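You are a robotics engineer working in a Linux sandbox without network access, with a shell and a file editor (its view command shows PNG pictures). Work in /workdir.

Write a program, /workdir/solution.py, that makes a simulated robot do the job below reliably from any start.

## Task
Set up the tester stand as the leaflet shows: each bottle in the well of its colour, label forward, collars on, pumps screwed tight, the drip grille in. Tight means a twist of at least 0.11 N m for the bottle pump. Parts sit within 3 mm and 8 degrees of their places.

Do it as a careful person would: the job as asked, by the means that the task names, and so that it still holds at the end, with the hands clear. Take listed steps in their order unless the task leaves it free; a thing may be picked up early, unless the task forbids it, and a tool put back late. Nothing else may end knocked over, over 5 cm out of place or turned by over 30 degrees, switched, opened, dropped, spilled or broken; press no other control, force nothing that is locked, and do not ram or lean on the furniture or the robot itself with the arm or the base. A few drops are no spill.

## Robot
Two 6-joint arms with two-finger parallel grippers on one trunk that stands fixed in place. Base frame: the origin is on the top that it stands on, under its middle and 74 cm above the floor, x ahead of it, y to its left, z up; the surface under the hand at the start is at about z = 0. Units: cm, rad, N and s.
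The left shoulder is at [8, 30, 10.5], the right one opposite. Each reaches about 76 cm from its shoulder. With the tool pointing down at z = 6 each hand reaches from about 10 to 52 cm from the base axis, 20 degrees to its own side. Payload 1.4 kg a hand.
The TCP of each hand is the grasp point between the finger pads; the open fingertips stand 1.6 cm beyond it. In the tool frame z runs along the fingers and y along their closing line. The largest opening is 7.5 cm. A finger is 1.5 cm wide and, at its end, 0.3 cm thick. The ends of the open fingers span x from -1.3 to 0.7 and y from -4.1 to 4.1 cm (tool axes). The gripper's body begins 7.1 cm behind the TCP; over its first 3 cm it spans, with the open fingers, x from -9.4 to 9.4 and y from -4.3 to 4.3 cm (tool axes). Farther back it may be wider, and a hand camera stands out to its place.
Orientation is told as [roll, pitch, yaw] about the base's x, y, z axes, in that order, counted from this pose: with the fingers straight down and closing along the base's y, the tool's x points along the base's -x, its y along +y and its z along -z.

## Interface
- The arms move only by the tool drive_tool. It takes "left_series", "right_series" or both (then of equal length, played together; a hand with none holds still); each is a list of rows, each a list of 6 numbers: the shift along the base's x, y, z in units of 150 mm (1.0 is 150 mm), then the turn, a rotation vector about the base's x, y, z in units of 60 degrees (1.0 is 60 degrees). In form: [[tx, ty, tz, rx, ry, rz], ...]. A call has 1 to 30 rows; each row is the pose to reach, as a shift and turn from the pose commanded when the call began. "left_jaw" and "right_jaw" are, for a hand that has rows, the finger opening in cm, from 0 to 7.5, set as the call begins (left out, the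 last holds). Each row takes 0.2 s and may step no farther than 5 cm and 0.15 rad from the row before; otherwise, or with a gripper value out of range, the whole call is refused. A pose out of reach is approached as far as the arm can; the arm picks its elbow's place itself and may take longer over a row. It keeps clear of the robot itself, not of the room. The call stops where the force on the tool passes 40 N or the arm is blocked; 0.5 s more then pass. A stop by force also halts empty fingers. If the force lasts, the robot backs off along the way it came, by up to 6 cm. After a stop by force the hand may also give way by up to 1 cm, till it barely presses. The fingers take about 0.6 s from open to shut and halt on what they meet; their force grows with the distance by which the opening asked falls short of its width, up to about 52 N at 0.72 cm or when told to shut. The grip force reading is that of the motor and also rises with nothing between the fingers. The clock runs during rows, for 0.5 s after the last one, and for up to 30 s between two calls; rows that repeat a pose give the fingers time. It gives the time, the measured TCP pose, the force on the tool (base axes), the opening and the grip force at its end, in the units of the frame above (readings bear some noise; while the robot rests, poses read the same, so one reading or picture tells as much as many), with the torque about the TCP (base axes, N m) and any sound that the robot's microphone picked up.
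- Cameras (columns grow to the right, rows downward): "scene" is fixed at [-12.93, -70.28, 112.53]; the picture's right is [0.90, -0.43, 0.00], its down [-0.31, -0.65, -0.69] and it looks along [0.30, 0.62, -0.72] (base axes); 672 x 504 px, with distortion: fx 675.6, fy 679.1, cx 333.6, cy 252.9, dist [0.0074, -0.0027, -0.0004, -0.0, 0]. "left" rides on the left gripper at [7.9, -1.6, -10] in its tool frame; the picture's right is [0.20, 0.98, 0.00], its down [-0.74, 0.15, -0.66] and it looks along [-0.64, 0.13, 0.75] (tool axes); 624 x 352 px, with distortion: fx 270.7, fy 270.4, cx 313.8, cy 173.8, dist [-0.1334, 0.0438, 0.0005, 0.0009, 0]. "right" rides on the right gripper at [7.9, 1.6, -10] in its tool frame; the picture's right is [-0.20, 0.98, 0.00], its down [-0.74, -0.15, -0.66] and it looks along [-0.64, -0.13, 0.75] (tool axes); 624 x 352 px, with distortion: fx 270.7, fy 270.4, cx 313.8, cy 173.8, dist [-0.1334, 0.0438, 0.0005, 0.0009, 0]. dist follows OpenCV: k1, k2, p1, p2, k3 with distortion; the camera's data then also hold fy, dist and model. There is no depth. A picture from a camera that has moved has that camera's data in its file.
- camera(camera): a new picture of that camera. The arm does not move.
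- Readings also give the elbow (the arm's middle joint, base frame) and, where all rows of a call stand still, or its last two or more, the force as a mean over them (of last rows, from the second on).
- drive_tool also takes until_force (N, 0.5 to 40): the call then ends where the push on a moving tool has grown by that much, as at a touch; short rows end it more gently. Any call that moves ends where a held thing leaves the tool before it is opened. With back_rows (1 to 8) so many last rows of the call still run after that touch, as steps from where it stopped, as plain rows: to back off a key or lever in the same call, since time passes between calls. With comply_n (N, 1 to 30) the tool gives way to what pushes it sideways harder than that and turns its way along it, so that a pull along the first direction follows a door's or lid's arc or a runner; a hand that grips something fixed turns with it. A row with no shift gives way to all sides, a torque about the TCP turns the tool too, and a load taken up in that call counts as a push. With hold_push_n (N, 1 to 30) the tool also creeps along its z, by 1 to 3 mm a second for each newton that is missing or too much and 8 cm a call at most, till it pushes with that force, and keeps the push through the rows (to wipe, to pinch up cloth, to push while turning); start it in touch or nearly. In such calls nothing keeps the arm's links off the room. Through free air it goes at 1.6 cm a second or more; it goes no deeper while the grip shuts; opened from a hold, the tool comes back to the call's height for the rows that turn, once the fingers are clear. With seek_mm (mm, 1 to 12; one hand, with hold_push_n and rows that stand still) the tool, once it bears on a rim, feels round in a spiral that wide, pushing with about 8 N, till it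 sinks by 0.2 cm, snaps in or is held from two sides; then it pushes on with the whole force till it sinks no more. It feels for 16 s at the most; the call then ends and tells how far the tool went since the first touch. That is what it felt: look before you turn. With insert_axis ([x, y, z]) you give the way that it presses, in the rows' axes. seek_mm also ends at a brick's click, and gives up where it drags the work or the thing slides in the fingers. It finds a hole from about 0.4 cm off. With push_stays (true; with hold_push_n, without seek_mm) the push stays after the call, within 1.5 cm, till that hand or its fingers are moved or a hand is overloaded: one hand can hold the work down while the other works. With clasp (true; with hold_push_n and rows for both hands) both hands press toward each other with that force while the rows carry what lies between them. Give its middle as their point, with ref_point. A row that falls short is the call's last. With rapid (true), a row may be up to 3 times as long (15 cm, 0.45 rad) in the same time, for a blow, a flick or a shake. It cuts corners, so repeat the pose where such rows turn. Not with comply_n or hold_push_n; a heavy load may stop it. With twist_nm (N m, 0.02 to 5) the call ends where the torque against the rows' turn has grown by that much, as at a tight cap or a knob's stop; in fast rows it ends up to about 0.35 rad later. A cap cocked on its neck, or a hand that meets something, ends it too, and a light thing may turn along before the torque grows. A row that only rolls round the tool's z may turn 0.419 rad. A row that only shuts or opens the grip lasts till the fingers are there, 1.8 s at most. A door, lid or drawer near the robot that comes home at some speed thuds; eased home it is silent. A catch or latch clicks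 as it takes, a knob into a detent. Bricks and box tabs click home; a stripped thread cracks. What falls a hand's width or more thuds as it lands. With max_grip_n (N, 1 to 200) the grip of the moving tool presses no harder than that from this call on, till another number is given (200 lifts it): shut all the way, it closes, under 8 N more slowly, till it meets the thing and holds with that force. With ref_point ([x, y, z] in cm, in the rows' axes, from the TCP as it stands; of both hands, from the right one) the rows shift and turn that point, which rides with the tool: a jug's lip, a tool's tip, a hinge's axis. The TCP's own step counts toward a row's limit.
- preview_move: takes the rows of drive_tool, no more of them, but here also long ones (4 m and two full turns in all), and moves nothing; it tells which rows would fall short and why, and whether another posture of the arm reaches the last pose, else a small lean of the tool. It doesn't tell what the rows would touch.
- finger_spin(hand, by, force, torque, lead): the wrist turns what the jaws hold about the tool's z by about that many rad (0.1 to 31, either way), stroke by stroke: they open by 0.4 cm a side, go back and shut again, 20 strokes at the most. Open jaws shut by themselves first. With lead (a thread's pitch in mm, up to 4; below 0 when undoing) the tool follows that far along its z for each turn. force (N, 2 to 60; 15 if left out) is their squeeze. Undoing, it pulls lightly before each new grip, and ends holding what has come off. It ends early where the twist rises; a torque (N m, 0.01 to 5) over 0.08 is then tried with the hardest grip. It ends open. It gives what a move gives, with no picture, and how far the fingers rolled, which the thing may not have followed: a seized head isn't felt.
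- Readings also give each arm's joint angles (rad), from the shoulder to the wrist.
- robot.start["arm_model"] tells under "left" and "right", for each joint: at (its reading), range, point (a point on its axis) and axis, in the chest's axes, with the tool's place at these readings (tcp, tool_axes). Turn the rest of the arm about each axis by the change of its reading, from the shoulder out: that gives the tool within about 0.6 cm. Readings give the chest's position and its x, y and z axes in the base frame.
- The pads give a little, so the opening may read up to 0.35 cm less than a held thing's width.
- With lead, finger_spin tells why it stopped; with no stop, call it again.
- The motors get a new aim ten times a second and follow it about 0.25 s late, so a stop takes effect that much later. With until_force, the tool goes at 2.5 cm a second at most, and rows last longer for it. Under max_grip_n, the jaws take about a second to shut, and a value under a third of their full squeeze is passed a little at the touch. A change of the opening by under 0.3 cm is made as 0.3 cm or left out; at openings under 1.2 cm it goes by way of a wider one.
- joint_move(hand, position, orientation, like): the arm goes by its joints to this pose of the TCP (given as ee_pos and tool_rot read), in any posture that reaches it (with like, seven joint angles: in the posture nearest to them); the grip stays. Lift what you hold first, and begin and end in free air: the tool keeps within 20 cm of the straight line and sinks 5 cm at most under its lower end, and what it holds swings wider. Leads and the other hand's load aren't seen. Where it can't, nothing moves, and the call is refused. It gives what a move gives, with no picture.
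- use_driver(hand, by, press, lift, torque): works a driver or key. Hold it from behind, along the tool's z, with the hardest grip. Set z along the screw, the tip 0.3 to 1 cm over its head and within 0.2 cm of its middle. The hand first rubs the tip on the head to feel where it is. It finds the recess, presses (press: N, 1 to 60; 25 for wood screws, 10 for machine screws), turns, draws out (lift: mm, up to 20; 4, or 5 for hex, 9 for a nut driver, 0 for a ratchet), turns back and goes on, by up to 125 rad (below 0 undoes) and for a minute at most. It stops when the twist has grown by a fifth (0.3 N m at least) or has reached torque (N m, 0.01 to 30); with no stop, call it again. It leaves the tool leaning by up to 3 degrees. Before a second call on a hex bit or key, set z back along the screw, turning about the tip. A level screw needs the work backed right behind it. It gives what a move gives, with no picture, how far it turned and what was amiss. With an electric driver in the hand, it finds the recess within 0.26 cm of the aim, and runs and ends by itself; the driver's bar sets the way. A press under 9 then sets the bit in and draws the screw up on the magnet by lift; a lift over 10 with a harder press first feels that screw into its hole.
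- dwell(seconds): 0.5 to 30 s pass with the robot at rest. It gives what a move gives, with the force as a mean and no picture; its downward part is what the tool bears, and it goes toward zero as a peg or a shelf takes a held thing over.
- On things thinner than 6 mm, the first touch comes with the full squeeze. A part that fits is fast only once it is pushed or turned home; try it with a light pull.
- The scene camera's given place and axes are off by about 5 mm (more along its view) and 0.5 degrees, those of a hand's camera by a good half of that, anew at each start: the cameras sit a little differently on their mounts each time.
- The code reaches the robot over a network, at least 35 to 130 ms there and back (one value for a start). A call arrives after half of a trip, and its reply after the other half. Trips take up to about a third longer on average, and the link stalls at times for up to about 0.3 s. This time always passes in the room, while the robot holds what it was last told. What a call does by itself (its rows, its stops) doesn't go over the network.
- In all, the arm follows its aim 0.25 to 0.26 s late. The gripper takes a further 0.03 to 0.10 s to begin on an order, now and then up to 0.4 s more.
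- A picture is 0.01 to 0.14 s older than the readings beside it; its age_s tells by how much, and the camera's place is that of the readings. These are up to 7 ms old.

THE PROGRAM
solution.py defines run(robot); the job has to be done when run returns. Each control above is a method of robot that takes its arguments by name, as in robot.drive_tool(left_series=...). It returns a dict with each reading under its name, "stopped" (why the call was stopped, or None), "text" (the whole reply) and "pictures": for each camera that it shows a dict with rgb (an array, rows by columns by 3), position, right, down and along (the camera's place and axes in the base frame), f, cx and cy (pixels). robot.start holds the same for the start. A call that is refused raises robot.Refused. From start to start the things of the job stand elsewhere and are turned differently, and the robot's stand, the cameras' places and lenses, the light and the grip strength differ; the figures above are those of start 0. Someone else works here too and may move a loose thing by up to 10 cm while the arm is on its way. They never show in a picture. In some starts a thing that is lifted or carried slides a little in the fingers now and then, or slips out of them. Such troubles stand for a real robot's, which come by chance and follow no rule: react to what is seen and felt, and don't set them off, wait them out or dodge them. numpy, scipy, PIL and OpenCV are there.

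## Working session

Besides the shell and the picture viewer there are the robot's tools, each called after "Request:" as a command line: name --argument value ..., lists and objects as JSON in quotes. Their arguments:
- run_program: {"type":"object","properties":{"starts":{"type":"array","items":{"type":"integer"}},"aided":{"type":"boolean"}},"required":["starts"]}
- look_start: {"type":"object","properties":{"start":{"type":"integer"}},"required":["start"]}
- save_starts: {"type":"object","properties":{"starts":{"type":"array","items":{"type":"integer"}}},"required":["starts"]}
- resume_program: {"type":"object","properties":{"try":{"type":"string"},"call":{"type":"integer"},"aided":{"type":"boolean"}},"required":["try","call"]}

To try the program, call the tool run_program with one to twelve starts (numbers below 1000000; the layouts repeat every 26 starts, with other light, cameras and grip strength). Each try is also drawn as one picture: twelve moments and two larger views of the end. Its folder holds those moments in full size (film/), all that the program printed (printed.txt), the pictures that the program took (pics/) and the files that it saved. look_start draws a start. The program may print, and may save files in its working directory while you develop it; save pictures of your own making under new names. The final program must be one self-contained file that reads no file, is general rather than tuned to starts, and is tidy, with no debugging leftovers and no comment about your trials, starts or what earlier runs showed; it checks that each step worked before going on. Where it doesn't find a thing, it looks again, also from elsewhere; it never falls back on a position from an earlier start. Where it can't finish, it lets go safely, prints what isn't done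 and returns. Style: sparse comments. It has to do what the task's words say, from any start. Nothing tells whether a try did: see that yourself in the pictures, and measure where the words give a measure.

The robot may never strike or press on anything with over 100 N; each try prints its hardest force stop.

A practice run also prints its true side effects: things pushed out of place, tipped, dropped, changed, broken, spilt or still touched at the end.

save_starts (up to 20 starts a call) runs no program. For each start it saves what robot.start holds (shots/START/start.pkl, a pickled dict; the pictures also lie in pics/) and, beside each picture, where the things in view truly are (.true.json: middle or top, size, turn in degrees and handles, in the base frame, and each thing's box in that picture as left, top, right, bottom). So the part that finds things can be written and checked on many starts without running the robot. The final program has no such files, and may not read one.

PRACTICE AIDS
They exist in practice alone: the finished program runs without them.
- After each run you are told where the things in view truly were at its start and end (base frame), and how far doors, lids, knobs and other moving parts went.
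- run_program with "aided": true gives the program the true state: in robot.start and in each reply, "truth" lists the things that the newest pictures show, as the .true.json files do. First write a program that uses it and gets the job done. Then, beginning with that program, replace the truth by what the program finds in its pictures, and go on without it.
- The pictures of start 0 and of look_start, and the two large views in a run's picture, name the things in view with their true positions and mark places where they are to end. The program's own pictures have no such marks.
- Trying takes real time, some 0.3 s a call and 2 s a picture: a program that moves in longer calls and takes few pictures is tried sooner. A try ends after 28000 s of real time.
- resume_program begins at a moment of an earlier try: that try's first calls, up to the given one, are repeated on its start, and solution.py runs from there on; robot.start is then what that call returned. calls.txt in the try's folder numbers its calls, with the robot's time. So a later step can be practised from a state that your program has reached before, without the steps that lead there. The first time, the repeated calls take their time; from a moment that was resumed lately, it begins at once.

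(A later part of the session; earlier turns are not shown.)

```bash
cd /workdir/dev; cat p4.py
```

```text
# ---------------------------------------------------------------- keeping clear

FAR = 4.0
MAST = np.array([(0, 0, 2, 6.0), (0, 0, 7, 4.2), (-0.5, 0, 11, 3.8)] + [(-0.25 * z, 0, z, 4.0) for z in range(16, 60, 5)])
FEET = [np.array([(x, y + side, 2.5, 4.0) for side in (-6.5, 6.5)]) for x, y, _ in BASES.values()]
# the robot's own guard holds a hand off these balls, going by the readings
TRUNK = [MAST, *FEET, *(np.array([(x, y, z, 6.5) for z in (3, 11)]) for x, y, _ in BASES.values())]


def distance_to(solid, points):
    d = np.abs((points - solid.frame[:3, 3]) @ solid.frame[:3, :3]) - solid.half
    x, y = d[..., 0] + solid.radius, d[..., 1] + solid.radius
    side = np.hypot(np.maximum(x, 0), np.maximum(y, 0)) + np.minimum(np.maximum(x, y), 0) - solid.radius
    return np.hypot(np.maximum(side, 0), np.maximum(d[..., 2], 0)) + np.minimum(np.maximum(side, d[..., 2]), 0)


class Room:
    """What one arm has to keep clear of: things, and the balls of the mast and the other arm."""

    def __init__(self, arm, things, balls, ground=0.0):
        self.arm, self.balls, self.ground = arm, balls, ground
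        self.solids = [(solid, thing.MARGIN * (k == 0)) for thing in things for k, solid in enumerate(thing.solids())]

    def gaps(self, balls):
        """For each set of balls, the least distance to anything but the table, up to FAR."""
        shape, balls = balls.shape[:-1], balls.reshape(-1, 4)
        gaps = np.full(len(balls), FAR)
        low, high = (balls[:, :3] - balls[:, 3:] - FAR).T.copy(), (balls[:, :3] + balls[:, 3:] + FAR).T.copy()

        def near(centre, size):
            a, b = centre - size, centre + size
            k = np.flatnonzero((low[2] < b[2]) & (low[1] < b[1]) & (high[1] > a[1]))
            return k[(low[0, k] < b[0]) & (high[0, k] > a[0])]

        for solid, margin in self.solids:
            k = near(solid.frame[:3, 3], np.abs(solid.frame[:3, :3]) @ solid.half)
            if len(k):
                gaps[k] = np.minimum(gaps[k], distance_to(solid, balls[k, :3]) - balls[k, 3] - margin)
        for group in self.balls:
            a, b = (group[:, :3] - group[:, 3:]).min(0), (group[:, :3] + group[:, 3:]).max(0)
            k = near((a + b) / 2, (b - a) / 2)
            if len(k):
                gaps[k] = np.minimum(gaps[k], (cdist(balls[k, :3], group[:, :3]) - group[:, 3]).min(1) - balls[k, 3])
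        return gaps.reshape(shape).min(-1)

    def clearance(self, q, at_tool, table=0.0):
        """The arm's least distance to the room and to itself; the table counts as that much farther unless it is hit."""
        if not len(q):
            return np.zeros(0)
        base, own = self.arm.base, sum(map(len, LINK_BALLS.values()))
        balls = arm_balls(base, q, at_tool)
        hand = balls[:, own:]
        column = np.hypot(norm(hand[..., :2] - base[:2]), np.maximum(hand[..., 2] - 12, 0)) - 7.3 - hand[..., 3]
        folded = norm(hand[:, ::3, None, :3] - balls[:, None, :8, :3]) - hand[:, ::3, None, 3] - balls[:, None, :8, 3]
        tip = forward(base, q)[:, None, :3, 3]
        balls[..., 3] += 0.04 * np.clip(norm(balls[..., :3] - tip) - 3, 0, 25)
        floor = (balls[:, own - 5:, 2] - balls[:, own - 5:, 3]).min(1) - self.ground
        return np.min([self.gaps(balls), floor + table * (floor > -0.05), column.min(1), folded.min((1, 2)) + 0.5], 0)


def travel(a, b):
    """Roughly how many rows it takes from one posture to another."""
    return norm((b - a) * (11, 10, 9, 7, 7, 6))


def route(room, start, goal, at_tool, pool, cruise, upright=None):
    """Postures that lead clear of the room from start to goal, at the height cruise where that is no long way round."""
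    base = room.arm.base
    ends = room.clearance(np.array([start, goal]), at_tool, 0.5)

    def between(a, b):
        return a + (b - a) * np.linspace(0, 1, 3 + int(2.2 * travel(a, b)))[:, None]

    def passable(q):
        tools = forward(base, q)
        grown = [gap - 0.25 + 0.12 * travel(end, q) for gap, end in zip(ends, (start, goal))]
        good = room.clearance(q, at_tool, 0.5) >= np.minimum(2.2, np.minimum(*grown))
        return good if upright is None else good & (tools[:, 2, :3] @ upright[0] > math.cos(upright[1]))

    raised = [end + (0, -lift, bend, pitch, 0, 0) for end in (start, (start + goal) / 2, goal) for lift, bend, pitch in
              ((0.06, 0, 0.06), (0.12, 0, 0.1), (0.25, 0, 0.1), (0.3, -0.15, 0.1), (0.45, 0.1, 0.1), (0.5, -0.2, 0.2))]
    nearest = pool[np.argsort(travel(start, pool) + travel(goal, pool))]
    for count in (6, 60, 160):
        nodes = np.r_[raised, nearest[:3 * count:3]]
        nodes = nodes[slack(nodes) > 0.1]
        nodes = np.r_[[start, goal], nodes[passable(nodes)] if len(nodes) else nodes]
        heights = [carry(forward(base, nodes[:, None] * share + nodes * (1 - share)), at_tool[::9, :3])[..., 2].min(-1)
                   for share in (0.17, 0.5, 0.83)]
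        toll = np.interp(heights, (0, cruise, 50), (0.15 * cruise, 0, 1.5)).mean(0)
        cost = travel(nodes[:, None], nodes) * (1 + toll) + 3
        known = set()
        for _ in range(40 + count):
            before = dijkstra(cost, indices=0, return_predecessors=True)[1]
            if before[1] < 0:
                break
            way = [1]
            while way[0]:
                way.insert(0, before[way[0]])
            for a, b in zip(way, way[1:]):
                if (a, b) not in known and not passable(between(nodes[a], nodes[b])).all():
                    cost[a, b] = cost[b, a] = np.inf
                    break
                known.add((a, b))
            else:
                return nodes[way[1:]]
    return None


# ---------------------------------------------------------------- driving an arm

class Trouble(Exception):
    """A step did not work; it is looked at and tried anew."""


class HemmedIn(Trouble):
    def __init__(self, arm, how):
        super().__init__(f"the {arm.hand} arm {how}")
        self.arm = arm


class Arm:
    """Joint angles are true ones unless they are called readings; the aim is what the motors are reckoned to be told."""

    def __init__(self, robot, hand, calibration):
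        self.robot, self.hand, self.calibration = robot, hand, calibration
        self.read(robot.start)
        self.aim, self.lost, self.sharp, self.setbacks = self.reading.copy(), True, 1.0, 0
        self.load, self.grip, self.seized, self.span = None, np.eye(4), np.eye(4), 0.0
        self.error, self.parked = np.eye(4), False

    def read(self, reply):
        self.reply, hand = reply, self.hand
        axes = Rotation.from_euler("xyz", reply[hand + "_tool_rot"]).as_matrix() @ TOOL_DOWN
        self.shown = pose(reply[hand + "_ee_pos"], axes)
        self.reading = inverse(BASES[hand], self.shown)[0]
        joints = joints_read(hand, reply[hand + "_joint angles"])
        if np.abs(self.reading - joints).max() > 0.02:
            self.reading = joints
        self.width, self.force = reply[hand + "_gripper_width"], norm(reply[hand + "_contact_force"])

    @property
    def zeros(self):
        return self.calibration.zeros(self.hand)

    @property
    def base(self):
        return self.calibration.base(self.hand)

    @property
    def q(self):
        return self.reading + self.zeros

    @property
    def tool(self):
        return self.error @ forward(self.base, self.q)

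    def solve(self, tools):
        return inverse(self.base, tools, self.zeros, self.base - BASES[self.hand])

    def balls(self, width=None):
        balls = gripper_balls(self.hand, self.width if width is None else width)
        if self.load is None:
            return balls
        return np.r_[balls, np.c_[carry(self.grip, self.load.skin), np.zeros(len(self.load.skin))]]

    def friction(self, q):
        """How far each joint stays behind its aim; the shoulder's share grows with the weight that it bears."""
        frames = links(np.zeros(3), q)
        lever = sum(share * norm(frames[k][..., :2, 3]) for k, share in ((2, 0.18), (3, 0.36), (5, 0.36), (6, 0.1)))
        out = np.tile([0.0055, 0, 0.014, 0.0125, 0.0145, 0.012], (len(q), 1))
        out[:, 1] = 0.0008 * np.maximum(lever - 4, 6)
        return out

    def send(self, aims, jaw=None, **options):
        aims = list(np.clip(aims, LOWER + 0.003, UPPER - 0.003))
        chain, k, base = [self.aim] + aims, 0, BASES[self.hand]
        while k < len(chain) - 1:
            step = displacement(*forward(base, chain[k:k + 2]))
            if norm(step[:3]) > 4.9 or norm(step[3:]) > 0.147:
                chain.insert(k + 1, (chain[k] + chain[k + 1]) / 2)
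            else:
                k += 1
        if jaw is not None:
            options[self.hand + "_jaw"] = float(np.clip(jaw, 0, 7.5))
        for part in np.array_split(chain[1:], (len(chain) + 28) // 30):
            rows = displacement(forward(base, self.aim), forward(base, part)) / np.repeat([15, PI / 3], 3)
            self.read(self.robot.drive_tool(**{self.hand + "_series": rows.tolist()}, **options))
            self.aim = part[-1]
            if self.reply["stopped"]:
                self.aim, self.lost = self.reading.copy(), True
                return self.reply["stopped"]
        return None

    def lead(self, path):
        """The aims for a path of postures: past each by what the joints' friction takes."""
        path = np.array(path) - self.zeros
        senses, sense = [], np.zeros(6)
        for step in np.diff(np.r_[[self.reading], path], axis=0):
            sense = np.where(np.abs(step) > 0.0012 / min(len(path), 4), np.sign(step), sense)
            senses.append(sense)
        return path + self.friction(path) * np.array(senses), sense

    def follow(self, path, free=True, **options):
        """Drives through postures, one a row; in free air, where it ends tells what the aim truly is."""
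        aims, sense = self.lead(path)
        stopped = self.send(np.r_[aims, aims[-1:]], **options)
        if stopped and (self.force > 8 or norm(self.q - path[-1]) > 0.06):
            raise HemmedIn(self, f"was {stopped}")
        if free and not stopped and self.force < 16:
            lag, friction = self.aim - self.reading, self.friction(self.reading[None])[0]
            short = np.where(sense != 0, lag - friction * sense, lag - np.clip(lag, -friction, friction))
            self.aim = self.aim - short * np.where(self.lost | (np.abs(short) > 0.011), 0.9, 0.45)
            self.lost = False

    def glide(self, postures, pace=1.0, **options):
        path = [self.q]
        for q in postures:
            tools = forward(self.base, path[-1] + (q - path[-1]) * np.linspace(0, 1, 9)[:, None])
            steps = displacement(tools[:-1], tools[1:])
            rows = 8 * max(norm(steps[:, :3]).max() / 4.6, norm(steps[:, 3:]).max() / 0.138)
            rows = max(rows, np.abs(q - path[-1]).max() / 0.2) / pace
            path += list(np.linspace(path[-1], q, 2 + int(rows))[1:]) + [q]
        self.follow(path[1:-1], **options)

    def line(self, tool, speed=8.0, exact=True, **options):
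        """Drives straight to a pose of the tool, at that many cm a second; unless exact, joints may stop at their ends."""
        step = displacement(self.tool, tool)
        rows = 1 + int(5 * max(norm(step[:3]), 20 * norm(step[3:])) / speed)
        path, margin = self.solve(inv(self.error) @ blend(self.tool, tool, np.arange(1, rows + 1) / rows))
        if exact and margin.min() < -0.03:
            raise Trouble(f"the {self.hand} arm can't reach so far")
        self.follow(path, **options)

    def miss(self, tool, marks, weights=(1, 1, 0.4)):
        """How far the worst of some points of the tool is from where that pose has it."""
        return norm((carry(self.tool, marks) - carry(tool, marks)) * weights).max()

    def settle(self, tool, within, marks=np.outer([-3, 1], EZ), weights=(1, 1, 0.4)):
        for _ in range(4):
            if self.miss(tool, marks, weights) < within or self.force > 16:
                break
            self.line(tool)

    def jaws(self, width, force=200):
        if self.send([self.aim], width, max_grip_n=force):
            raise Trouble(f"the {self.hand} fingers were stopped")

    def let_go(self, width):
        self.load = None
        if self.send([self.aim], width, max_grip_n=200):
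            self.jaws(width)
        self.aim, self.lost = self.reading.copy(), True
```

```bash
cd /workdir/dev; cat p2.py
```

```text
# ---------------------------------------------------------------- the things

Solid = namedtuple("Solid", "frame half radius")


def block(x, y, low, high, radius=0.0, at=np.eye(4)):
    """An upright box with half sizes x and y, its upright edges rounded."""
    return Solid(at @ pose((0, 0, (low + high) / 2)), np.array([x, y, (high - low) / 2]), radius)


def drum(radius, low, high, at=np.eye(4)):
    return block(radius, radius, low, high, radius, at)


def rim(x, y, radius, z, count=24):
    a = (np.arange(count) + 0.5) * 2 * PI / count
    way = np.c_[np.cos(a), np.sin(a)]
    return np.c_[np.sign(way) * (x - radius, y - radius) + radius * way, z + 0 * a]


def octagon(x, y, z, chamfer=0.46):
    return np.r_[grid([-x, x], [chamfer - y, y - chamfer], [z]), grid([chamfer - x, x - chamfer], [-y, y], [z])]


def corners(solid):
    (x, y, z), count = solid.half, 12 if solid.radius else 4
    return carry(solid.frame, np.r_[rim(x, y, solid.radius, -z, count), rim(x, y, solid.radius, z, count)])


# the heights over the seat at which a part meets an opening and at which it is surely in, and the play that it has there
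Gate = namedtuple("Gate", "entry inside play")
Grips = namedtuple("Grips", "tool width opening cost")
# a stretch of a thing, along a frame's z, that the fingers can close on from any side
Shaft = namedtuple("Shaft", "frame length width opening")
PADS = np.array([0.05, 0, 0.72])


def leaning(turns, leans):
    """Tool axes that point down, lean toward the side away from the camera and are turned about the vertical."""
    return rot(np.outer(turns, EZ)) @ TOOL_DOWN @ rot(np.outer(leans, -EY))


def pinching(axes, x, tip):
    """Tool poses with the fingertips' pads over (x, 0) and their lowest corner at the height tip."""
    position = -axes @ (0.05, 0, 1.1) + np.outer(x, EX)
    position[:, 2] = tip - (axes[:, 2] @ np.transpose([(-0.45, 0, 1.55), (0.6, 0, 1.6), (-1.3, 0, 0.3)])).min(1)
    return pose(position, axes)


def round_shaft(shaft, along, turn, lean, skew):
    """Tool poses with the pads round the shaft, their closing line that much askew."""
    axes = leaning(turn, 0 * lean) @ rot(np.outer(skew, EX)) @ rot(np.outer(lean, -EY))
    return shaft.frame @ pose(np.outer(along, EZ) - axes @ (PADS + 0.25 * EZ), axes)


def with_openings(tool, width, cost):
    width = width + np.zeros(len(tool))
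    return Grips(np.r_[tool, tool], np.r_[width, width], np.r_[width + 2.4, width + 1.1], np.r_[cost, cost + 1.5])


def joined(*grips):
    return Grips(*map(np.concatenate, zip(*grips)))


class Thing:
    """A part goes to its seat through GATES and is let go at the height RELEASE over it; the open hand stands BACK from it.

    It counts as seated if more than FAINT of its outline is then seen, at most ASTRAY beside its seat and PROUD above it.
    """

    SOLIDS, GATES, SHAFTS, MARGIN, RELEASE, BACK, SQUEEZE = (), (), (), 0.0, -0.3, 4.5, 45
    SPREAD, FINEST, FAINT, ASTRAY, PROUD = (2.0, 2.0, 0.2, 0.012, 0.012, 0.4), 99, 0.3, 0.5, 0.45

    def __init__(self, place, colour=None):
        self.pose, self.colour = place, colour
        self.spread, self.merit, self.views = np.diag(np.square(self.SPREAD)), 0.0, []
        self.sure, self.seated, self.label = False, False, 0.0
        self.failures, self.stuck, self.raked, self.hindered, self.tried = 0, 0, 0, False, []

    def __str__(self):
        return " ".join(filter(None, (self.colour, type(self).__name__.lower())))

    def solids(self, place=None):
        return [s._replace(frame=(self.pose if place is None else place) @ s.frame) for s in self.SOLIDS]

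    def variants(self, place):
        """Other poses that look much the same."""
        return []

    def odds(self, place):
        """How natural it is for the thing to rest like that."""
        return 1.0

    def rests(self):
        """The poses in which it may be put down on the origin."""
        return np.eye(4)[None]

    def laid_down(self):
        """Its pose when it is put down on the origin just as it is tilted."""
        return pose(-(self.skin @ self.pose[2, :3]).min() * EZ, self.pose[:3, :3])

    def seat_costs(self, tools):
        """How unfit each grip is for putting the thing in its seat."""
        return np.zeros(len(tools))

    @property
    def centre(self):
        return point(self.pose, self.SOLIDS[0].frame[:3, 3])

    @property
    def hover(self):
        return self.GATES[0].entry + 1.2

    @property
    def daring(self):
        """How much of the margin round the hand is given up for a thing that no grip was found for."""
        return 0.2 * min(self.stuck, 4)

    @property
    def ready(self):
        """Whether it may go to its seat without being put down and looked at first."""
        return True

    @property
    def top(self):
        """The point on its upper side, over its centre."""
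        return np.r_[self.centre[:2], corners(self.solids()[0])[:, 2].max()]

    @property
    def remote(self):
        """Whether it lies so low and far that it is better drawn nearer than taken with a makeshift grip."""
        return self.top[2] < 5 and self.raked < 5 and min(norm((self.centre - base)[:2]) for base in BASES.values()) > 59

    @property
    def tilt(self):
        return angle_between(self.pose[:3, 2], EZ)

    @cached_property
    def skin(self):
        """Points all over the thing, in its own frame."""
        points = []
        for s in self.SOLIDS:
            if s.radius:
                levels = np.linspace(-s.half[2], s.half[2], 2 + int(s.half[2]))
                local = np.concatenate([rim(*s.half[:2], s.radius, z, 8 if s.radius > 0.5 else 2) for z in levels])
            else:
                local = grid(*[np.linspace(-h, h, 2 + int(h / 1.2)) for h in s.half])
            points.append(carry(s.frame, local))
        return np.concatenate(points)


class Stand(Thing):
    """Its x runs along it to the right and its y to the back."""

    LENGTH, DEPTH, TOP = 16.4, 6.25, 3.2
    WELLS = grid((np.arange(4) - 1.5) * 8.2, [2.76], [0.8])
    TROUGH = np.array([0, -3.5, 2.6])
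    TAGS = grid(WELLS[:, 0], [-0.375], [TOP + 0.04])
    SOLIDS = block(LENGTH, DEPTH, 0, TOP), block(LENGTH + 2.2, 1.4, 0, 0.4)
    colours = ("tag",) * 4

    def draw(self, edges):
        def free(points):
            return (points[:, 2] > self.TOP - 0.01) | ((np.abs(points[:, 1]) > 2) & (points[:, 1] > 0.01 - self.DEPTH))

        edges.outline(corners(self.SOLIDS[0]), "purple", 0.7, keep=free)
        for tag, paint in zip(self.TAGS, self.colours):
            edges.outline(tag + grid([-2.3, 2.3], [-0.445, 0.445], [0]), paint)


class Rack(Thing):
    BESIDE_STAND, TOP = flat(32.1, -1.67), 8.4
    SOLIDS, SPREAD = (block(7.05, 7.05, 0, TOP), block(9.4, 1.4, 0, 0.4)), (0.4, 0.4, 0.3, 0.004, 0.004, 0.008)

    def draw(self, edges):
        edges.outline(corners(self.SOLIDS[0]), "shade", 0.9)
        for hole in grid([-4.2, 4.2], [-4.2, 4.2], [0]):
            edges.outline(circle(0.68, self.TOP, 12) + hole, "shade", 0.4, weight=1.5)


class Leaflet(Thing):
    FACE = pose((0, -9.65, 0), rot(-28 * DEG * EX))
    SOLIDS, MARGIN = (block(21, 2.5, 0, 30, at=FACE @ pose((0, 2.5, 0))), block(21, 9.65, 0, 0.3)), 0.7
    SPREAD = (1.5, 1.5, 0.1, 0.003, 0.003, 0.03)

    def draw(self, edges):
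        edges.outline(carry(self.FACE, grid([-21, 21], [0], [0.2, 29.9])), "shine", 1.0)


class Wall(Thing):
    SOLIDS = (block(150, 20, 0, 100, at=pose((0, 20, 0))),)


class Cartons(Thing):
    """The back corner of the table, where stock is kept."""

    BESIDE_STAND = flat(-55, 33.5)
    SOLIDS, MARGIN = (block(16, 7, 0, 9.5),), 1.0


class Bottle(Thing):
    """It stands on its origin, with the label toward -y; a face with more of its tint than BARE has no label."""

    SHOULDER, MOUTH, GATES, BACK, LEGIBLE = 9.0, 11.4, (Gate(2.4, 0.2, 0.3),), 6.5, 0.7
    BARE = {"blue": 0.09, "orange": 0.26, "green": 0.15, "pink": 0.15}
    SOLIDS = block(2.3, 1.8, 0, SHOULDER, 0.55), drum(1.1, SHOULDER, MOUTH)
    BODY = np.r_[octagon(2.26, 1.75, 0), octagon(2.26, 1.75, 8.63), octagon(2.0, 1.5, SHOULDER - 0.03)]
    NECK = np.r_[circle(1.04, SHOULDER), circle(1.04, 10.2)]
    THREAD = np.r_[circle(1.08, 10.2), circle(1.08, 11.2), circle(0.93, MOUTH)]
    LABEL = grid([-1.7, 1.7], [-1.75], [2.52, 7.92])

    def draw(self, edges):
        paint, facing = "any " + self.colour, unit(edges.eye - np.outer([5, self.SHOULDER, self.MOUTH], EZ))

        def plain(points):
            return ((points[:, 2] > 2.8) | (not self.seated)) & ((points[:, 2] < 8.9) | (abs(facing[1, 2] - 0.15) > 0.15))

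        edges.outline(self.BODY, paint, 0.35, behind=[self.NECK, self.THREAD], keep=plain)
        edges.outline(self.THREAD, paint, 0.2, behind=[self.BODY, self.NECK])
        edges.outline(self.NECK, paint, 0.2, behind=[self.BODY, self.THREAD])
        if facing[0, 1] < -0.3:
            edges.outline(self.LABEL, paint, 0.5, hole=True, keep=plain)
        if facing[2, 2] > 0.3 and norm(edges.eye) < 60:
            edges.outline(circle(0.8, self.MOUTH), "shade", 0.25)

    def variants(self, place):
        return [place @ flat(0, 0, yaw) for yaw in np.arange(1, 10) * PI / 5]

    def odds(self, place):
        return 1.0 if place[2, 2] > 0.99 else 0.8

    @property
    def ready(self):
        return self.label > self.LEGIBLE

    def rests(self):
        return np.array([np.eye(4), self.laid_down()][:1 + (self.tilt > 1.2)])

    def grips(self):
        widest = 135 if self.tilt > 1.2 else 90
        turn, lean = grid(np.arange(4) * PI / 2, np.arange(-widest, widest + 1, 9) * DEG).T
        narrow = np.abs(np.sin(turn)) < 0.5
        body = with_openings(pose((0, 0, 6.5), leaning(turn, lean)), np.where(narrow, 3.6, 4.6),
                             np.minimum(2 * (lean - 0.35) ** 2, 7) + 0.4 * narrow)
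        turn, lean = grid(np.arange(18) * PI / 9, np.array([66, 80, 86]) * DEG).T
        axes, farthest = leaning(turn, lean), lean > 83 * DEG
        tool = pose(np.outer(10.4 + 0.2 * farthest, EZ) - axes @ PADS, axes) @ pose(np.outer(-0.23 * farthest, EZ))
        neck = with_openings(tool, 2.2, 4 + 3 * farthest)
        return joined(body, neck)


class Collar(Thing):
    SOLIDS, GATES, RELEASE = (drum(1.8, 0, 1),), (Gate(2.4, 1.55, 0.2),), 0.25
    SPREAD = (1.5, 1.5, 0.2, 0.02, 0.02, 0.01)
    OUTSIDE, BORE = np.r_[circle(1.79, 0, 32), circle(1.79, 1, 32)], (circle(1.2, 0, 32), circle(1.2, 1, 32))

    def draw(self, edges):
        edges.outline(self.OUTSIDE, "any yellow", 0.25)
        for ring, other in (self.BORE, self.BORE[::-1]):
            edges.outline(ring, "any yellow", 0.25, inside=[other], hole=True)

    def grips(self):
        turn, lean = grid(np.arange(24) * PI / 12, np.arange(-30, 41, 10) * DEG).T
        return with_openings(pinching(leaning(turn, lean), 0 * turn, 0.1), 3.5, 3.5 * lean ** 2)


class Grille(Thing):
    TOP, SLOTS, GATES = 1.4, np.arange(-13.0, 14), (Gate(0.6, -0.3, 0.22),)
    SPREAD, FINEST, PROUD = (0.3, 0.3, 0.3, 0.012, 0.012, 0.03), 2, 0.33
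    SOLIDS = (block(14, 1.8, 0, TOP),)

    def draw(self, edges):
        if unit(edges.eye - self.TOP * EZ)[2] > 0.12:
            edges.rectangles(grid(self.SLOTS, [0], [self.TOP]), 0.21, 1.5, "shade")

    def odds(self, place):
        return 1.0 if place[2, 2] > 0.9995 else 0.85

    @property
    def ready(self):
        return abs(self.pose[2, 1]) < 0.5

    def rests(self):
        """One that stands on its edge is put down so far tilted that it falls flat."""
        axes = rot(0 * EX if self.ready else math.copysign(0.7, self.pose[2, 1]) * EX)
        return pose(-(self.skin @ axes[2]).min() * EZ, axes)[None]

    def grips(self):
        turn, lean, x = grid([0, PI], np.arange(-32, 33, 8) * DEG, [-4, -2, 0, 2, 4]).T
        cost = 10 * lean ** 2 + 0.2 * (x - 1.5 * np.cos(turn)) ** 2
        if self.ready:
            return with_openings(pinching(leaning(turn, lean), x, 0.65), 3.6, cost)
        up = np.sign(self.pose[2, 1])
        edge = pose((0, -1.8 * up, self.TOP / 2), rot(-up * PI / 2 * EX))
        return with_openings(edge @ pinching(leaning(turn, lean), x, 2.0), self.TOP, cost)


class Pump(Thing):
    """Its origin is under the cap, with the head toward +z and the spout toward +x."""

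    TIP, REST, GATES = -7.1, 10.5, (Gate(8.0, 4.8, 0.6), Gate(0.9, -0.2, 0.22))
    THREAD, wound, tight, begun_anew = 730 * DEG, 0.0, False, False
    SHAFTS = (Shaft(pose(0.6 * EZ), 2.9, 3.04, 4.3), Shaft(pose(-6.2 * EZ), 4.0, 0.44, 2.1),
              Shaft(hinge(1, PI / 2, (1.9, 0, 3.72)), 0.7, 0.73, 2.0))
    SPREAD, FAINT, ASTRAY, PROUD = (1.2, 1.2, 0.6, 0.14, 0.14, 0.14), 0.43, 1.1, 1.4
    SOLIDS = (drum(1.52, 0, 1.85), drum(1.35, 1.85, 4.25), block(0.375, 0.36, 1.05, 2.95, at=hinge(1, PI / 2, 3.725 * EZ)),
              drum(0.42, -1.6, 0), drum(0.22, TIP, -1.6))
    CAP = np.r_[circle(1.54, 0), circle(1.54, 1.85)]
    HEAD = np.r_[circle(1.35, 2.45), circle(1.35, 3.9), circle(1.05, 4.25)]
    SPOUT = grid([1.2, 2.95], [-0.36, 0.36], [3.35, 4.1])
    HOUSING = np.r_[circle(0.42, 0, 12), circle(0.42, -1.2, 12), circle(0.22, -1.8, 12)]
    TUBE = np.r_[circle(0.22, -2, 12), circle(0.22, TIP + 0.4, 12), circle(0.15, TIP, 12)]

    def draw(self, edges):
        edges.outline(self.CAP, "ink", 0.25, behind=[self.HEAD, self.HOUSING, self.SPOUT])
        edges.outline(self.HEAD, "ink", 0.25, behind=[self.CAP, self.SPOUT])
        edges.outline(self.SPOUT, "ink", 0.2, behind=[self.HEAD, self.CAP])
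        if not self.seated:
            paint = "pale" if abs(self.pose[2, 2]) < 0.62 else "grey"
            edges.outline(self.TUBE, paint, 0.3, behind=[self.CAP, self.HEAD, self.HOUSING])
            edges.outline(self.HOUSING, paint, 0.2, behind=[self.CAP, self.HEAD, self.TUBE])
            if unit(edges.eye)[2] < -0.25 and norm(edges.eye) < 25:
                edges.outline(circle(1.2, 0), "shade", 0.25, behind=[self.HOUSING])

    def variants(self, place):
        return [place @ flat(0, 0, roll) for roll in np.arange(1, 7) * 2 * PI / 7]

    def odds(self, place):
        level = math.exp(-0.5 * ((place[2, 3] - 1.65) / 0.5) ** 2 - 0.5 * ((place[2, 2] + 0.06) / 0.12) ** 2)
        spout = point(place, (2.95, 0, 3.7))[2] - min(place[2, 3] - 1.55, 0)
        return 0.6 if place[2, 2] < -0.9 else (0.82 + 0.18 * level) * np.interp(spout, (-0.9, -0.2), (0.6, 1))

    @property
    def lying(self):
        return abs(self.pose[2, 2]) < 0.88

    def rests(self):
        turns = np.arange(12) if not self.lying else np.arange(-2, 3) if self.stuck else np.zeros(1)
        rolls = math.atan2(self.pose[2, 1], self.pose[2, 0]) + turns * PI / 6
        axes = rot(-93 * DEG * EY) @ rot(np.outer(-rolls, EZ))
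        heights = np.maximum(-(axes[:, 2] @ self.skin.T).min(1), 1.55)
        return pose(np.outer(heights, EZ) + axes @ (0, 0, 1.4) * (1, 1, 0), axes)

    def grips(self):
        """By the cap; a pump that stands on its head can also be taken by its tube, to be laid down."""
        lying = self.lying
        level = math.atan2(self.pose[2, 1], self.pose[2, 0]) * (lying or self.tilt < 0.5)

        def across(rolls, leans, heights):
            side, roll, lean, z = grid([0, PI], np.array(rolls) * DEG, np.array(leans) * DEG, heights).T
            axes = leaning(level + side + roll, lean)
            keep = (axes[:, :2, 2] @ self.pose[2, :2] < 0) | (not lying)
            return pose(np.outer(z, EZ) - axes @ PADS, axes)[keep], roll[keep], lean[keep]

        tool, roll, lean = across(np.arange(-2, 3) * 10 if lying else np.arange(-4, 5) * 20,
                                  [-102, -90, -78, -64, 46, 55, 64, 73, 82, 91, 102], [0.95])
        end_on = (lean < 0) * np.maximum(1.5, 12 * (lean + 1.65))
        grips = with_openings(tool, 3.04, 14 * roll ** 2 * lying + end_on + 0.5 * (np.abs(lean) - 1.2) ** 2)
        gaps = self.spout_gaps(grips.tool, grips.width)
        grips = grips._replace(cost=grips.cost + 5 * np.maximum(0.6 - gaps, 0))
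        grips = Grips(*(column[gaps > 0.33] for column in grips))
        if lying or self.tilt < 0.5:
            return grips
        tool, roll, lean = across(np.arange(-4, 5) * 20, [-135, -120, 105, 120, 135], [-3.7, -5.6])
        thin = np.full(len(tool), 0.44)
        tube = tool @ pose(-0.2 * EZ), thin, thin + 1.8, 5 + 4 * roll ** 2 - 0.3 * tool[:, 2, 3]
        return joined(grips, tube)

    def seat_costs(self, tools):
        """Held by its tube or spout it can't be put in, and only badly unless the camera sees the tube from the side."""
        x, _, z = point(tools, PADS).T
        return np.where((z < -0.5) | (x > 1.4), np.inf, np.interp(-tools[:, 2, 0], (0.89, 0.95), (9, 0)))

    def spout_gaps(self, tools, width):
        """How far the spout is from the fingers' way when they close to that width; tools are in the pump's frame."""
        x, y, z = carry(inv(tools), grid(np.linspace(1.3, 2.95, 8), [-0.36, 0.36], [3.35, 4.1])).T
        return np.max([width / 2 + 0.25 - np.abs(y), x - 0.8, z - 1.6, 0.78 * (0.81 * z - 1.56 - x)], 0).min(0)


# ---------------------------------------------------------------- the robot's shape

FINGER = np.array([(0.46, 0, 1.6), (0.745, 0.19, 1.35), (0.79, 0.656, -1.41), (0.86, 1.92, -4.6),
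                   (-0.47, -0.04, 1.25), (-1.56, -0.05, 0.0), (-3.99, 0.06, -3.0)])
# along a finger: z, its far and near edges in x, its thickness, and the number of balls across it
FINGER_CUTS = ((1.45, -0.5, 0.65, 0.3, 3), (0.8, -1.0, 0.75, 0.36, 3), (0.0, -1.6, 0.8, 0.48, 4),
               (-0.9, -2.3, 0.8, 0.62, 4), (-1.9, -3.1, 0.8, 0.9, 4), (-3.1, -4.1, 0.85, 1.35, 4),
               (-4.5, -5.2, 0.9, 1.9, 4), (-6.0, -7.5, 0.9, 2.4, 4))
LINK_BALLS = {1: [(0, 0, z, 4.2) for z in (8, 14, 20)],
              2: [(3, 0, 3, 6.5)] + [(x, 0, 6, 3.6) for x in (10, 15, 20, 24)],
              3: [(0, 0, 0, 4.5), (7.4, 0, 7, 4), (7.4, 0, 3, 3.6)],
              5: [(0, 0, 0, 3.4), (4, 0, 0, 3.4)]}


def draw_fingers(edges, width):
    for side in (-1, 1):
        ends = (FINGER + (0, width / 2, 0)) * (1, side, 1)
        for i, j in ((0, 1), (1, 2), (2, 3), (4, 5), (5, 6)):
            z = (ends[i, 2] + ends[j, 2]) / 2
            inner = (-0.3, side * (width / 2 + 0.15), z - 0.5) if i < 4 else (0.7, side * (width / 2 + 0.2), z)
            edges.line(ends[i], ends[j], np.array(inner), "dark", 0.15 if i in (0, 1, 4) else 0.3)


def finger_clouds(width):
    tip = [(0.5, 0, 1.65), (0.8, 0.25, 1.45), (-0.4, 0, 1.5), (-0.4, 0.25, 1.45),
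           (0.8, 0, -1.4), (0.8, 0.7, -1.4), (-2.7, 0, -1.4), (-2.7, 0.7, -1.4)]
    root = tip[4:] + [(0.9, 0, -7), (0.9, 2.5, -5.6), (0.9, 2.5, -7), (-7.2, 0, -7), (-7.2, 2.5, -7)]
    return [(np.array(piece) + (0, width / 2, 0)) * (1, side, 1) for piece in (tip, root) for side in (-1, 1)]


def finger_balls(width):
    """Balls (x, y, z, radius) that fill the fingers, in the tool's frame."""
    return np.array([(x, side * (width + thick) / 2, z, thick / 2) for side in (-1, 1)
                     for z, far, near, thick, count in FINGER_CUTS
                     for x in np.linspace(far + thick / 2, near - thick / 2, count)])


def gripper_balls(hand, width):
    balls = [(x, y, -8.4, 1.7) for x in (-7.9, -5.4, -3, -0.6) for y in (-2.9, 0, 2.9)]
    aside = -1.7 if hand == "left" else 1.7
    balls += [(x, aside * x / 8.6, -11.8, 1.2) for x in (1, 3.5, 6)] + [(8.6, aside, -10.9, 2.0)]
    edges = [(-8.8, y, -7.7, 0.7) for y in np.linspace(-3.6, 3.6, 5)]
    edges += [(-7.5, side * (width / 2 + y), -6.1, 0.6) for side in (-1, 1) for y in (0.6, 1.8)]
    return np.r_[edges, finger_balls(width), balls]


def moved_balls(frames, balls):
    balls = np.asarray(balls, float)
    centres = carry(frames, balls[:, :3])
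    return np.concatenate([centres, np.broadcast_to(balls[:, 3:], centres.shape[:-1] + (1,))], -1)


def arm_balls(base, q, at_tool):
    frames = links(base, q)
    return np.concatenate([moved_balls(frames[k], balls) for k, balls in (*LINK_BALLS.items(), (6, at_tool))], -2)
```

```bash
cd /workdir/dev; cat p7.py
```

```text
# ---------------------------------------------------------------- keeping track of the things

JITTER = np.diag(np.square([0.25, 0.25, 0.18, 0.012, 0.012, 0.02]))


class Lookout(Rig):
    """Finds the things, and finds them again when they have moved. A thing is sure once it was seen well from near."""

    def __init__(self, robot):
        super().__init__(robot)
        self.random, self.blanks = np.random.default_rng(0), {}
        self.tags = np.zeros((4, 4))
        self.firsts = [self.develop(hand, robot.start["pictures"][hand]) for hand in HANDS]
        self.cells, self.scanned, self.bare = np.zeros((0, 3)), np.zeros(0), 0.0

    def of_kind(self, kind, colour=None):
        return [thing for thing in self.things if isinstance(thing, kind) and colour in (None, thing.colour)]

    def missing(self):
        wanted = [(Bottle, colour, 1) for colour in COLOURS] + [(Collar, None, 4), (Pump, None, 4), (Grille, None, 1)]
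        return [(kind, colour) for kind, colour, count in wanted if sum(t.sure for t in self.of_kind(kind, colour)) < count]

    def on_table(self, points):
        """Whether points lie on the table round the stand, where an arm can get at them."""
        x, y, _ = carry(inv(self.stand.pose), points).T
        out = np.min([norm(points[:, :2] - base[:2]) for base in BASES.values()], 0)
        return (np.abs(x + 4) < 60) & (np.abs(y + 4) < 34) & (out > 7) & (out < 80) & (norm(points[:, :2]) > 6)

    def is_bare(self, points):
        """Whether the table itself has been seen all round under points."""
        bare = cv2.erode(cv2.morphologyEx(self.bare, cv2.MORPH_CLOSE, np.ones((5, 5))), np.ones((7, 7)))
        return sample(bare, (points[..., :2] - AREA[0])[..., ::-1]) > 0.7

    def floors(self, picture, uv, z):
        """The points seen at a pixel that are z above the table or above the stand's top."""
        spots = [picture.on_level(uv, z + level)[0] for level in (0, Stand.TOP)]
        low, high = [(np.abs(point(inv(self.stand.pose), p)[:2]) < (Stand.LENGTH, Stand.DEPTH)).all() for p in spots]
        return spots[1:] if low else spots if high else spots[:1]

    def in_view(self, picture, thing):
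        marks = carry(thing.pose, thing.skin)
        return np.mean(picture.shows(picture.project(marks)) & ~self.covers(thing).block(picture.pose[:3, 3], marks))

    def unexplained(self, picture, kind):
        mask = picture.hidden.copy()
        clouds = [corners(s) for t in self.standing() if t.sure and isinstance(t, (kind, Leaflet)) for s in t.solids()]
        clouds += [corners(s) for arm in self.arms.values() if arm.load for s in arm.load.solids(arm.tool @ arm.grip)]
        if kind in (Bottle, Collar):
            clouds.append(carry(self.stand.pose, grid([-15, 15], [-0.9, 0.2], [Stand.TOP])))
            if point(inv(self.stand.pose), picture.pose[:3, 3])[1] < -Stand.DEPTH:
                clouds.append(carry(self.stand.pose, grid([-16, 16], [-Stand.DEPTH], [0, Stand.TOP])))
        for cloud in clouds:
            picture.hide(cloud, 2, mask)
        return mask < 0.5

    def candidates(self, picture, kind, colour):
        """Things of one kind, fitted to what is still unexplained in the picture."""
        covers = self.covers()
        for starts, spread in GUESSES[kind](picture, self.unexplained(picture, kind), colour, self.floors):
            thing = kind(starts[0], colour)
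            if self.on_table(thing.centre[None])[0] and self.in_view(picture, thing) > 0.15:
                fit = fit_thing(thing, picture, starts, spread, 1.8 if kind is Bottle else 0.9, covers)
                thing.pose, thing.spread = fit.pose, fit.covariance
                thing.merit = fit.quality ** 2 * fit.share * thing.odds(fit.pose) * min(picture.scale(thing.centre), 14)
                if fit.quality > (0.2 if kind is Grille else 0.38) and fit.support > 6:
                    yield thing, fit

    def read_label(self, bottle, picture):
        """Tells whether the bottle turns out to stand the other way round."""
        evidence = min(bottle.label, 3.0) + label_evidence(picture, bottle, self.covers(bottle))
        bottle.pose, bottle.label = bottle.pose @ flat(0, 0, PI * (evidence < 0)), abs(evidence)
        return evidence < 0

    def judge(self, thing, fit, picture):
        """Reads a bottle's label or a pump's spout, and tells whether the picture leaves no doubt about the thing."""
        scale = picture.scale(thing.centre)
        if isinstance(thing, Pump) and scale > 11 and fit.quality > 0.4:
            apart = [t for t in self.of_kind(Pump) if t.sure and norm(t.centre - thing.centre) > 2.5]
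            turn = spout_turn(picture, thing.pose, apart)
            if abs(turn) > 0.35:
                other = Fit(thing.draw, thing.pose @ flat(0, 0, turn), [picture], thing.spread + JITTER, (3, 2, 2),
                            covers=self.covers(thing))
                if other.support * thing.odds(other.pose) > (fit.support + 5) * thing.odds(thing.pose):
                    thing.pose = other.pose
        if isinstance(thing, Bottle) and scale > 6.5 and fit.quality > 0.5:
            self.read_label(thing, picture)
        if isinstance(thing, Grille):
            return (fit.quality > 0.55 and fit.share > 0.4 and scale > 7
                    and count_slots(picture, thing.pose, self.covers(thing)) == 0)
        eased = 0.04 * min(len(thing.views), 3)
        return (fit.quality > 0.58 - eased and fit.share > 0.6 - 1.5 * eased and scale > 9 - 12 * eased
                and (thing.ready or len(thing.views) > 2))

    def discover(self, picture, kind, colour):
        found = sorted(self.candidates(picture, kind, colour), key=lambda item: -item[0].merit)
        stale = [old for old in self.of_kind(kind, colour) if not old.sure]
        apart = {Grille: 15.0, Bottle: 5.0}.get(kind, 2.8)
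        for thing, fit in found:
            rivals = [old for old in self.of_kind(kind, colour) if norm(old.centre - thing.centre) < apart]
            if any(old not in stale for old in rivals):
                continue
            stale = [old for old in stale if old not in rivals]
            for old in rivals:
                if isinstance(thing, Bottle) and old.pose[:3, 0] @ thing.pose[:3, 0] < 0:
                    thing.pose = thing.pose @ flat(0, 0, PI)
                thing.views, thing.tried = old.views, old.tried
                thing.failures, thing.stuck, thing.raked = old.failures, old.stuck, old.raked
                thing.label = old.label * (abs(old.pose[:3, 0] @ thing.pose[:3, 0]) > 0.85)
            thing.sure = self.judge(thing, fit, picture) and (kind, colour) in self.missing()
            if thing.sure or all(thing.merit > 0.8 * old.merit for old in rivals):
                self.things = [old for old in self.things if old not in rivals] + [thing]
        for old in stale:
            if picture.camera != "scene" and picture.scale(old.centre) > 6 and self.in_view(picture, old) > 0.7:
                old.merit *= 0.3
        keep = (kind, colour) in self.missing()
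        self.things = [t for t in self.things if t.sure or t not in self.of_kind(kind, colour) or (keep and t.merit > 0.15)]

    def refit(self, thing, picture, slack=1.0):
        """Fits a known thing anew; None where the picture shows too little of it."""
        if self.in_view(picture, thing) < 0.2:
            return None
        starts = [thing.pose] + ([align_grille(picture, thing.pose, 0.6)] if isinstance(thing, Grille) else [])
        fit = fit_thing(thing, picture, starts, thing.spread + slack ** 2 * JITTER, 0.5 + 0.3 * slack,
                        self.covers(thing), thing.pose)
        return fit if fit.share > 0.2 and fit.expected > 10 else None

    def check(self, thing, picture):
        """Follows a sure thing in a new picture; tells whether it was seen where it should be."""
        scale = picture.scale(thing.centre)
        if picture.camera == "scene":
            fit = self.refit(thing, picture, 2.0) if self.calibration.count("scene") else None
        else:
            fit = self.refit(thing, picture) if scale > 7 else None
        if fit is None:
            return False
        if fit.quality > 0.42 and fit.strain < 5:
            if scale > 8 and picture.camera != "scene" and fit.share > 0.3:
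                thing.pose, thing.spread = fit.pose, fit.covariance
                self.judge(thing, fit, picture)
            return True
        if fit.share > 0.5 and (scale > 9 or fit.quality < (0.03 if isinstance(thing, Grille) else 0.2)):
            self.doubt(thing)
        return False

    def doubt(self, thing):
        """The thing may have moved: it is looked for anew, beginning round its last place."""
        thing.sure, thing.seated, thing.merit, thing.label, thing.views = False, False, 1.5, 0.0, []
        self.scanned *= np.where(norm(self.cells - thing.centre) < 16, 0.0, 0.8)

    def notice(self, picture):
        """Brings all that is known up to date with a picture; gives the things that it confirms."""
        confirmed = [t for t in self.standing(self.stand, *self.fixtures)
                     if t.sure and not t.seated and self.check(t, picture)]
        for kind, colour in self.missing():
            self.discover(picture, kind, colour)
        certain = [t for t in self.loose() if t.sure]
        self.things = [t for t in self.things if t.sure or self.gaps(t, t.pose[None], certain)[0] > -1]
        eye = picture.pose[:3, 3]
        seen = picture.shows(picture.project(self.cells)) & ~self.covers().block(eye, self.cells)
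        sharpness = np.minimum(picture.scale(self.cells) * np.sqrt(np.abs(unit(eye - self.cells)[:, 2])) / 7, 1)
        self.scanned = np.maximum(self.scanned, seen * sharpness * (0.6 if picture.camera == "scene" else 1))
        xs, ys, uv = from_above(picture, 1.0, 0.0)
        hidden = self.covers().block(eye, grid(xs, ys, [0])).reshape(uv.shape[:2]) | ~picture.shows(uv)
        self.bare = np.maximum(self.bare, sample(picture.mask("table"), uv) * ~hidden, dtype=np.float32)
        if picture.camera != "scene":
            self.follow_fixtures(picture)
        return confirmed

    def follow_fixtures(self, picture):
        """The leaflet stands loose; the rack is bolted down, but seems a little off where the arm is."""
        leaflet, rack = self.fixtures[:2]
        if picture.scale(leaflet.centre) > 5:
            fit = fit_thing(leaflet, picture, [leaflet.pose], leaflet.spread + JITTER * 0.2,
                            1.8 + leaflet.spread[0, 0] / 2, self.covers(leaflet))
            if fit.quality > 0.45 and fit.support > 15:
                leaflet.pose, leaflet.spread = flat(*fit.pose[:2, 3], yaw_of(fit.pose)), fit.covariance + JITTER * 0.5
        rack.pose = self.stand.pose @ Rack.BESIDE_STAND
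        if picture.scale(rack.centre) > 9:
            fit = fit_thing(rack, picture, [rack.pose], rack.SPREAD, 1.0, self.covers(rack))
            if fit.quality > 0.55 and fit.support > 25 and fit.strain < 3.5:
                rack.pose = fit.pose

    def best_view(self, arms, points, gain, avoid=()):
        """The arm and posture whose picture gains most; gain(scales, directions) rates each point from each posture."""
        options = []
        for arm in arms:
            pool, blank = self.pools[arm.hand], self.blanks[arm.hand]
            pool = pool[self.random.random(len(pool)) < min(1.0, 150 / len(points) + 0.2)]
            cameras = forward(arm.base, pool) @ self.calibration.mount(arm.hand)
            local = carry(inv(cameras), points)
            scales = blank.focal[0] / norm(local) * blank.shows(blank.lens(local))
            directions = unit(cameras[:, None, :3, 3] - points)
            effort = 1 + travel(arm.q, pool) / 45 + 0.25 * (not self.other(arm).parked)
            for q in avoid:
                effort *= 1 + 3 * np.exp(-0.5 * (norm(pool - q) / 0.7) ** 2)
            gains = gain(scales, directions) / effort[:, None]
            best = np.argsort(-gains.sum(1))[:90]
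            best = best[self.room(arm).clearance(pool[best], arm.balls(7.5)) > 2.3][:25]
            options += [(gains[k], cameras[k, :3, 3], arm, pool[k]) for k in best]
        covers = Covers([s for t in self.standing() if t.sure and not isinstance(t, Collar) for s in t.solids()])
        worth = [gains[~covers.block(eye, points)].sum() for gains, eye, _, _ in options]
        if not options or max(worth) <= 0:
            raise Trouble("no free place to look from")
        return options[int(np.argmax(worth))][2:]

    def look_for(self, kinds):
        """One more picture, from where it helps most with unsure things of these kinds and with unseen table."""
        lacking = [(kind, colour) for kind, colour in self.missing() if kind in kinds]
        unsure = [t for t in self.things if not t.sure and (type(t), t.colour) in lacking]
        unsure = sorted(unsure, key=lambda t: -t.merit * 0.6 ** len(t.views))[:14]
        marks = [carry(t.pose, t.skin[np.linspace(0, len(t.skin) - 1, 6).astype(int)] * 1.15) + 0.4 * EZ for t in unsure]
        if self.scanned.mean() > 0.85:
            self.scanned *= 0.4

        def gain(scales, directions):
            gains = np.zeros(scales.shape)
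            for k, thing in enumerate(unsure):
                own = slice(6 * k, 6 * k + 6)
                way = directions[:, own].mean(1)
                appeal = min(thing.merit, 2.0) * 0.6 ** len(thing.views) * (0.3 + (scales[:, own] > 0).mean(1) ** 3)
                for earlier in thing.views:
                    appeal = appeal * np.minimum(0.15 + angle_between(way, earlier), 1)
                if isinstance(thing, Bottle):
                    appeal = appeal * (0.3 + np.minimum(1.4 * np.abs(way @ thing.pose[:3, 1]), 0.7))
                if isinstance(thing, Grille):
                    appeal = appeal * np.clip(2 * way @ thing.pose[:3, 2], 0.05, 1)
                gains[:, own] = appeal[:, None] * np.clip((scales[:, own] - 5) / 6, 0, 1) ** 2
            rest = slice(6 * len(unsure), None)
            sharpness = np.minimum(scales[:, rest] * np.sqrt(np.abs(directions[:, rest, 2])) / 7, 1)
            gains[:, rest] = 0.06 * np.maximum(sharpness - self.scanned, 0) * (1.2 - self.scanned)
            return gains

        arm, q = self.best_view(self.arms.values(), np.concatenate(marks + [self.cells]), gain)
        self.go(arm, q, 7.5)
        picture = self.look(arm.hand)
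        for thing in unsure:
            if picture.scale(thing.centre) > 6 and picture.shows(picture.project(thing.centre)):
                thing.views.append(unit(picture.pose[:3, 3] - thing.centre))
        self.notice(picture)

    def search(self, *kinds, pictures=30):
        """Looks round until all things of these kinds are sure."""
        for _ in range(pictures):
            if not any(kind in kinds for kind, _ in self.missing()):
                return True
            self.look_for(kinds)
        return False

    def find_stand(self):
        """Goes by the scene camera, the arms swung out of its view; where the stand stays hidden, by the hands' own."""
        fits, pictures = [], list(self.firsts)
        for arm in self.arms.values():
            arm.glide([self.resting(arm, 0.0)], jaw=7.5)
        for swings in ((0.8, 0.8), (1.6, 1.6), (0.0, 0.0), (1.6, -0.5), (-0.5, 1.6), (0.8, 0.8)):
            for arm, swing in sorted(zip(self.arms.values(), swings), key=lambda item: -item[1]):
                arm.glide([self.resting(arm, swing)])
                arm.parked = swing == 0.8
            fits.append(spot_stand(self.look("scene")))
            if fits[-1].quality > 0.42 and fits[-1].share > 0.8:
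                break
            pictures += [self.look(hand) for hand, swing in zip(HANDS, swings) if swing <= 0]
        if max(fit.quality * fit.share for fit in fits) < 0.2:
            fits = [fit for fit in map(spot_stand, pictures) if fit.quality > 0.55 and fit.share > 0.25]
        if not fits:
            raise Trouble("the stand is not in sight")
        place = max(fits, key=lambda fit: fit.quality * fit.share).pose
        self.stand = Stand(flat(*place[:2, 3], yaw_of(place)))
        self.stand.sure, self.calibration.origin = True, self.stand.pose

    def read_tags(self, picture):
        """Notes the colours of the tags in front of the wells; the wells get theirs once three are plain."""
        uv = picture.project(carry(self.stand.pose, Stand.TAGS[:, None] + grid([-1.5, -0.5, 0.5, 1.5], [0], [0])))
        self.tags += [(sample(picture.mask(colour), uv) * picture.shows(uv)).mean(1) for colour in COLOURS]
        order = max(itertools.permutations(range(4)), key=lambda order: self.tags[order, range(4)].sum())
        if (self.tags[order, range(4)] > 0.6 * self.tags.sum(0) + 0.2).sum() >= 3:
            self.stand.colours = [COLOURS[k] for k in order]

    def get_bearings(self):
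        """Finds the stand and what is round it, and learns how the cameras sit on the hands."""
        self.find_stand()
        for hand, first in zip(HANDS, self.firsts):
            blank = self.blanks[hand] = self.develop(hand, self.robot.camera(camera=hand)["pictures"][hand])
            self.calibration.see_fingers(hand, [first, blank])
            blank.hidden, blank.pose = np.zeros_like(blank.hidden), self.calibration.mount(hand)
            blank.hidden[:8], blank.hidden[290:], blank.hidden[:, :10], blank.hidden[:, -10:] = 1, 1, 1, 1
            for cloud in finger_clouds(7.5):
                blank.hide(cloud, 8)
        cells = grid(*(np.arange(*ends, 3.5) for ends in AREA.T), [1.2])
        scene, at = self.look("scene"), self.stand.pose
        leaflet, rack = Leaflet(at), Rack(at @ Rack.BESIDE_STAND)
        starts = [at @ flat(x, y, 0.03) for x in np.arange(-14, 23, 4) for y in (27, 30, 33)]
        leaflet.pose = fit_thing(leaflet, scene, starts, (3, 2, 0.1, 0.003, 0.003, 0.08), 3).pose
        wall = Wall(at @ flat(0, max((inv(at) @ leaflet.pose)[1, 3], 30) + 11))
        self.fixtures = [leaflet, rack, wall, Cartons(at @ Cartons.BESIDE_STAND)]
        for fixture in self.fixtures:
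            fixture.sure = True
        inside = np.min([distance_to(s, cells) for t in self.fixtures for s in t.solids()], 0) < 0.5
        cells[distance_to(self.stand.solids()[0], cells) < 0, 2] += Stand.TOP
        self.cells = cells[self.on_table(cells) & ~inside]
        self.scanned = np.zeros(len(self.cells))
        self.notice(scene)

    def calibrate_both(self):
        for arm in sorted(self.arms.values(), key=lambda arm: norm(arm.base - self.stand.pose[:3, 3])):
            self.calibrate(arm)
        if "tag" in self.stand.colours or min(map(self.calibration.count, HANDS)) < 2:
            raise Trouble("the stand and the colours of its wells can't be made out")

    def calibrate(self, arm):
        marks = np.r_[Stand.TAGS, Stand.TAGS, grid([-16, 16], [-6, 6], [Stand.TOP])] + 0.3 * EZ
        visited = []
        while len(visited) < 8 and (self.calibration.count(arm.hand) < 4 or "tag" in self.stand.colours):
            _, q = self.best_view([arm], carry(self.stand.pose, marks), lambda scales, directions: np.minimum(scales, 11)
                                  * np.minimum(directions[..., 2], 0.7), visited)
            visited.append(q)
            self.go(arm, q, 7.5)
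            picture = self.look(arm.hand)
            if self.calibration.count(arm.hand):
                self.notice(picture)
                self.read_tags(picture)
            if len(visited) == 2:
                self.notice(self.look("scene"))
```

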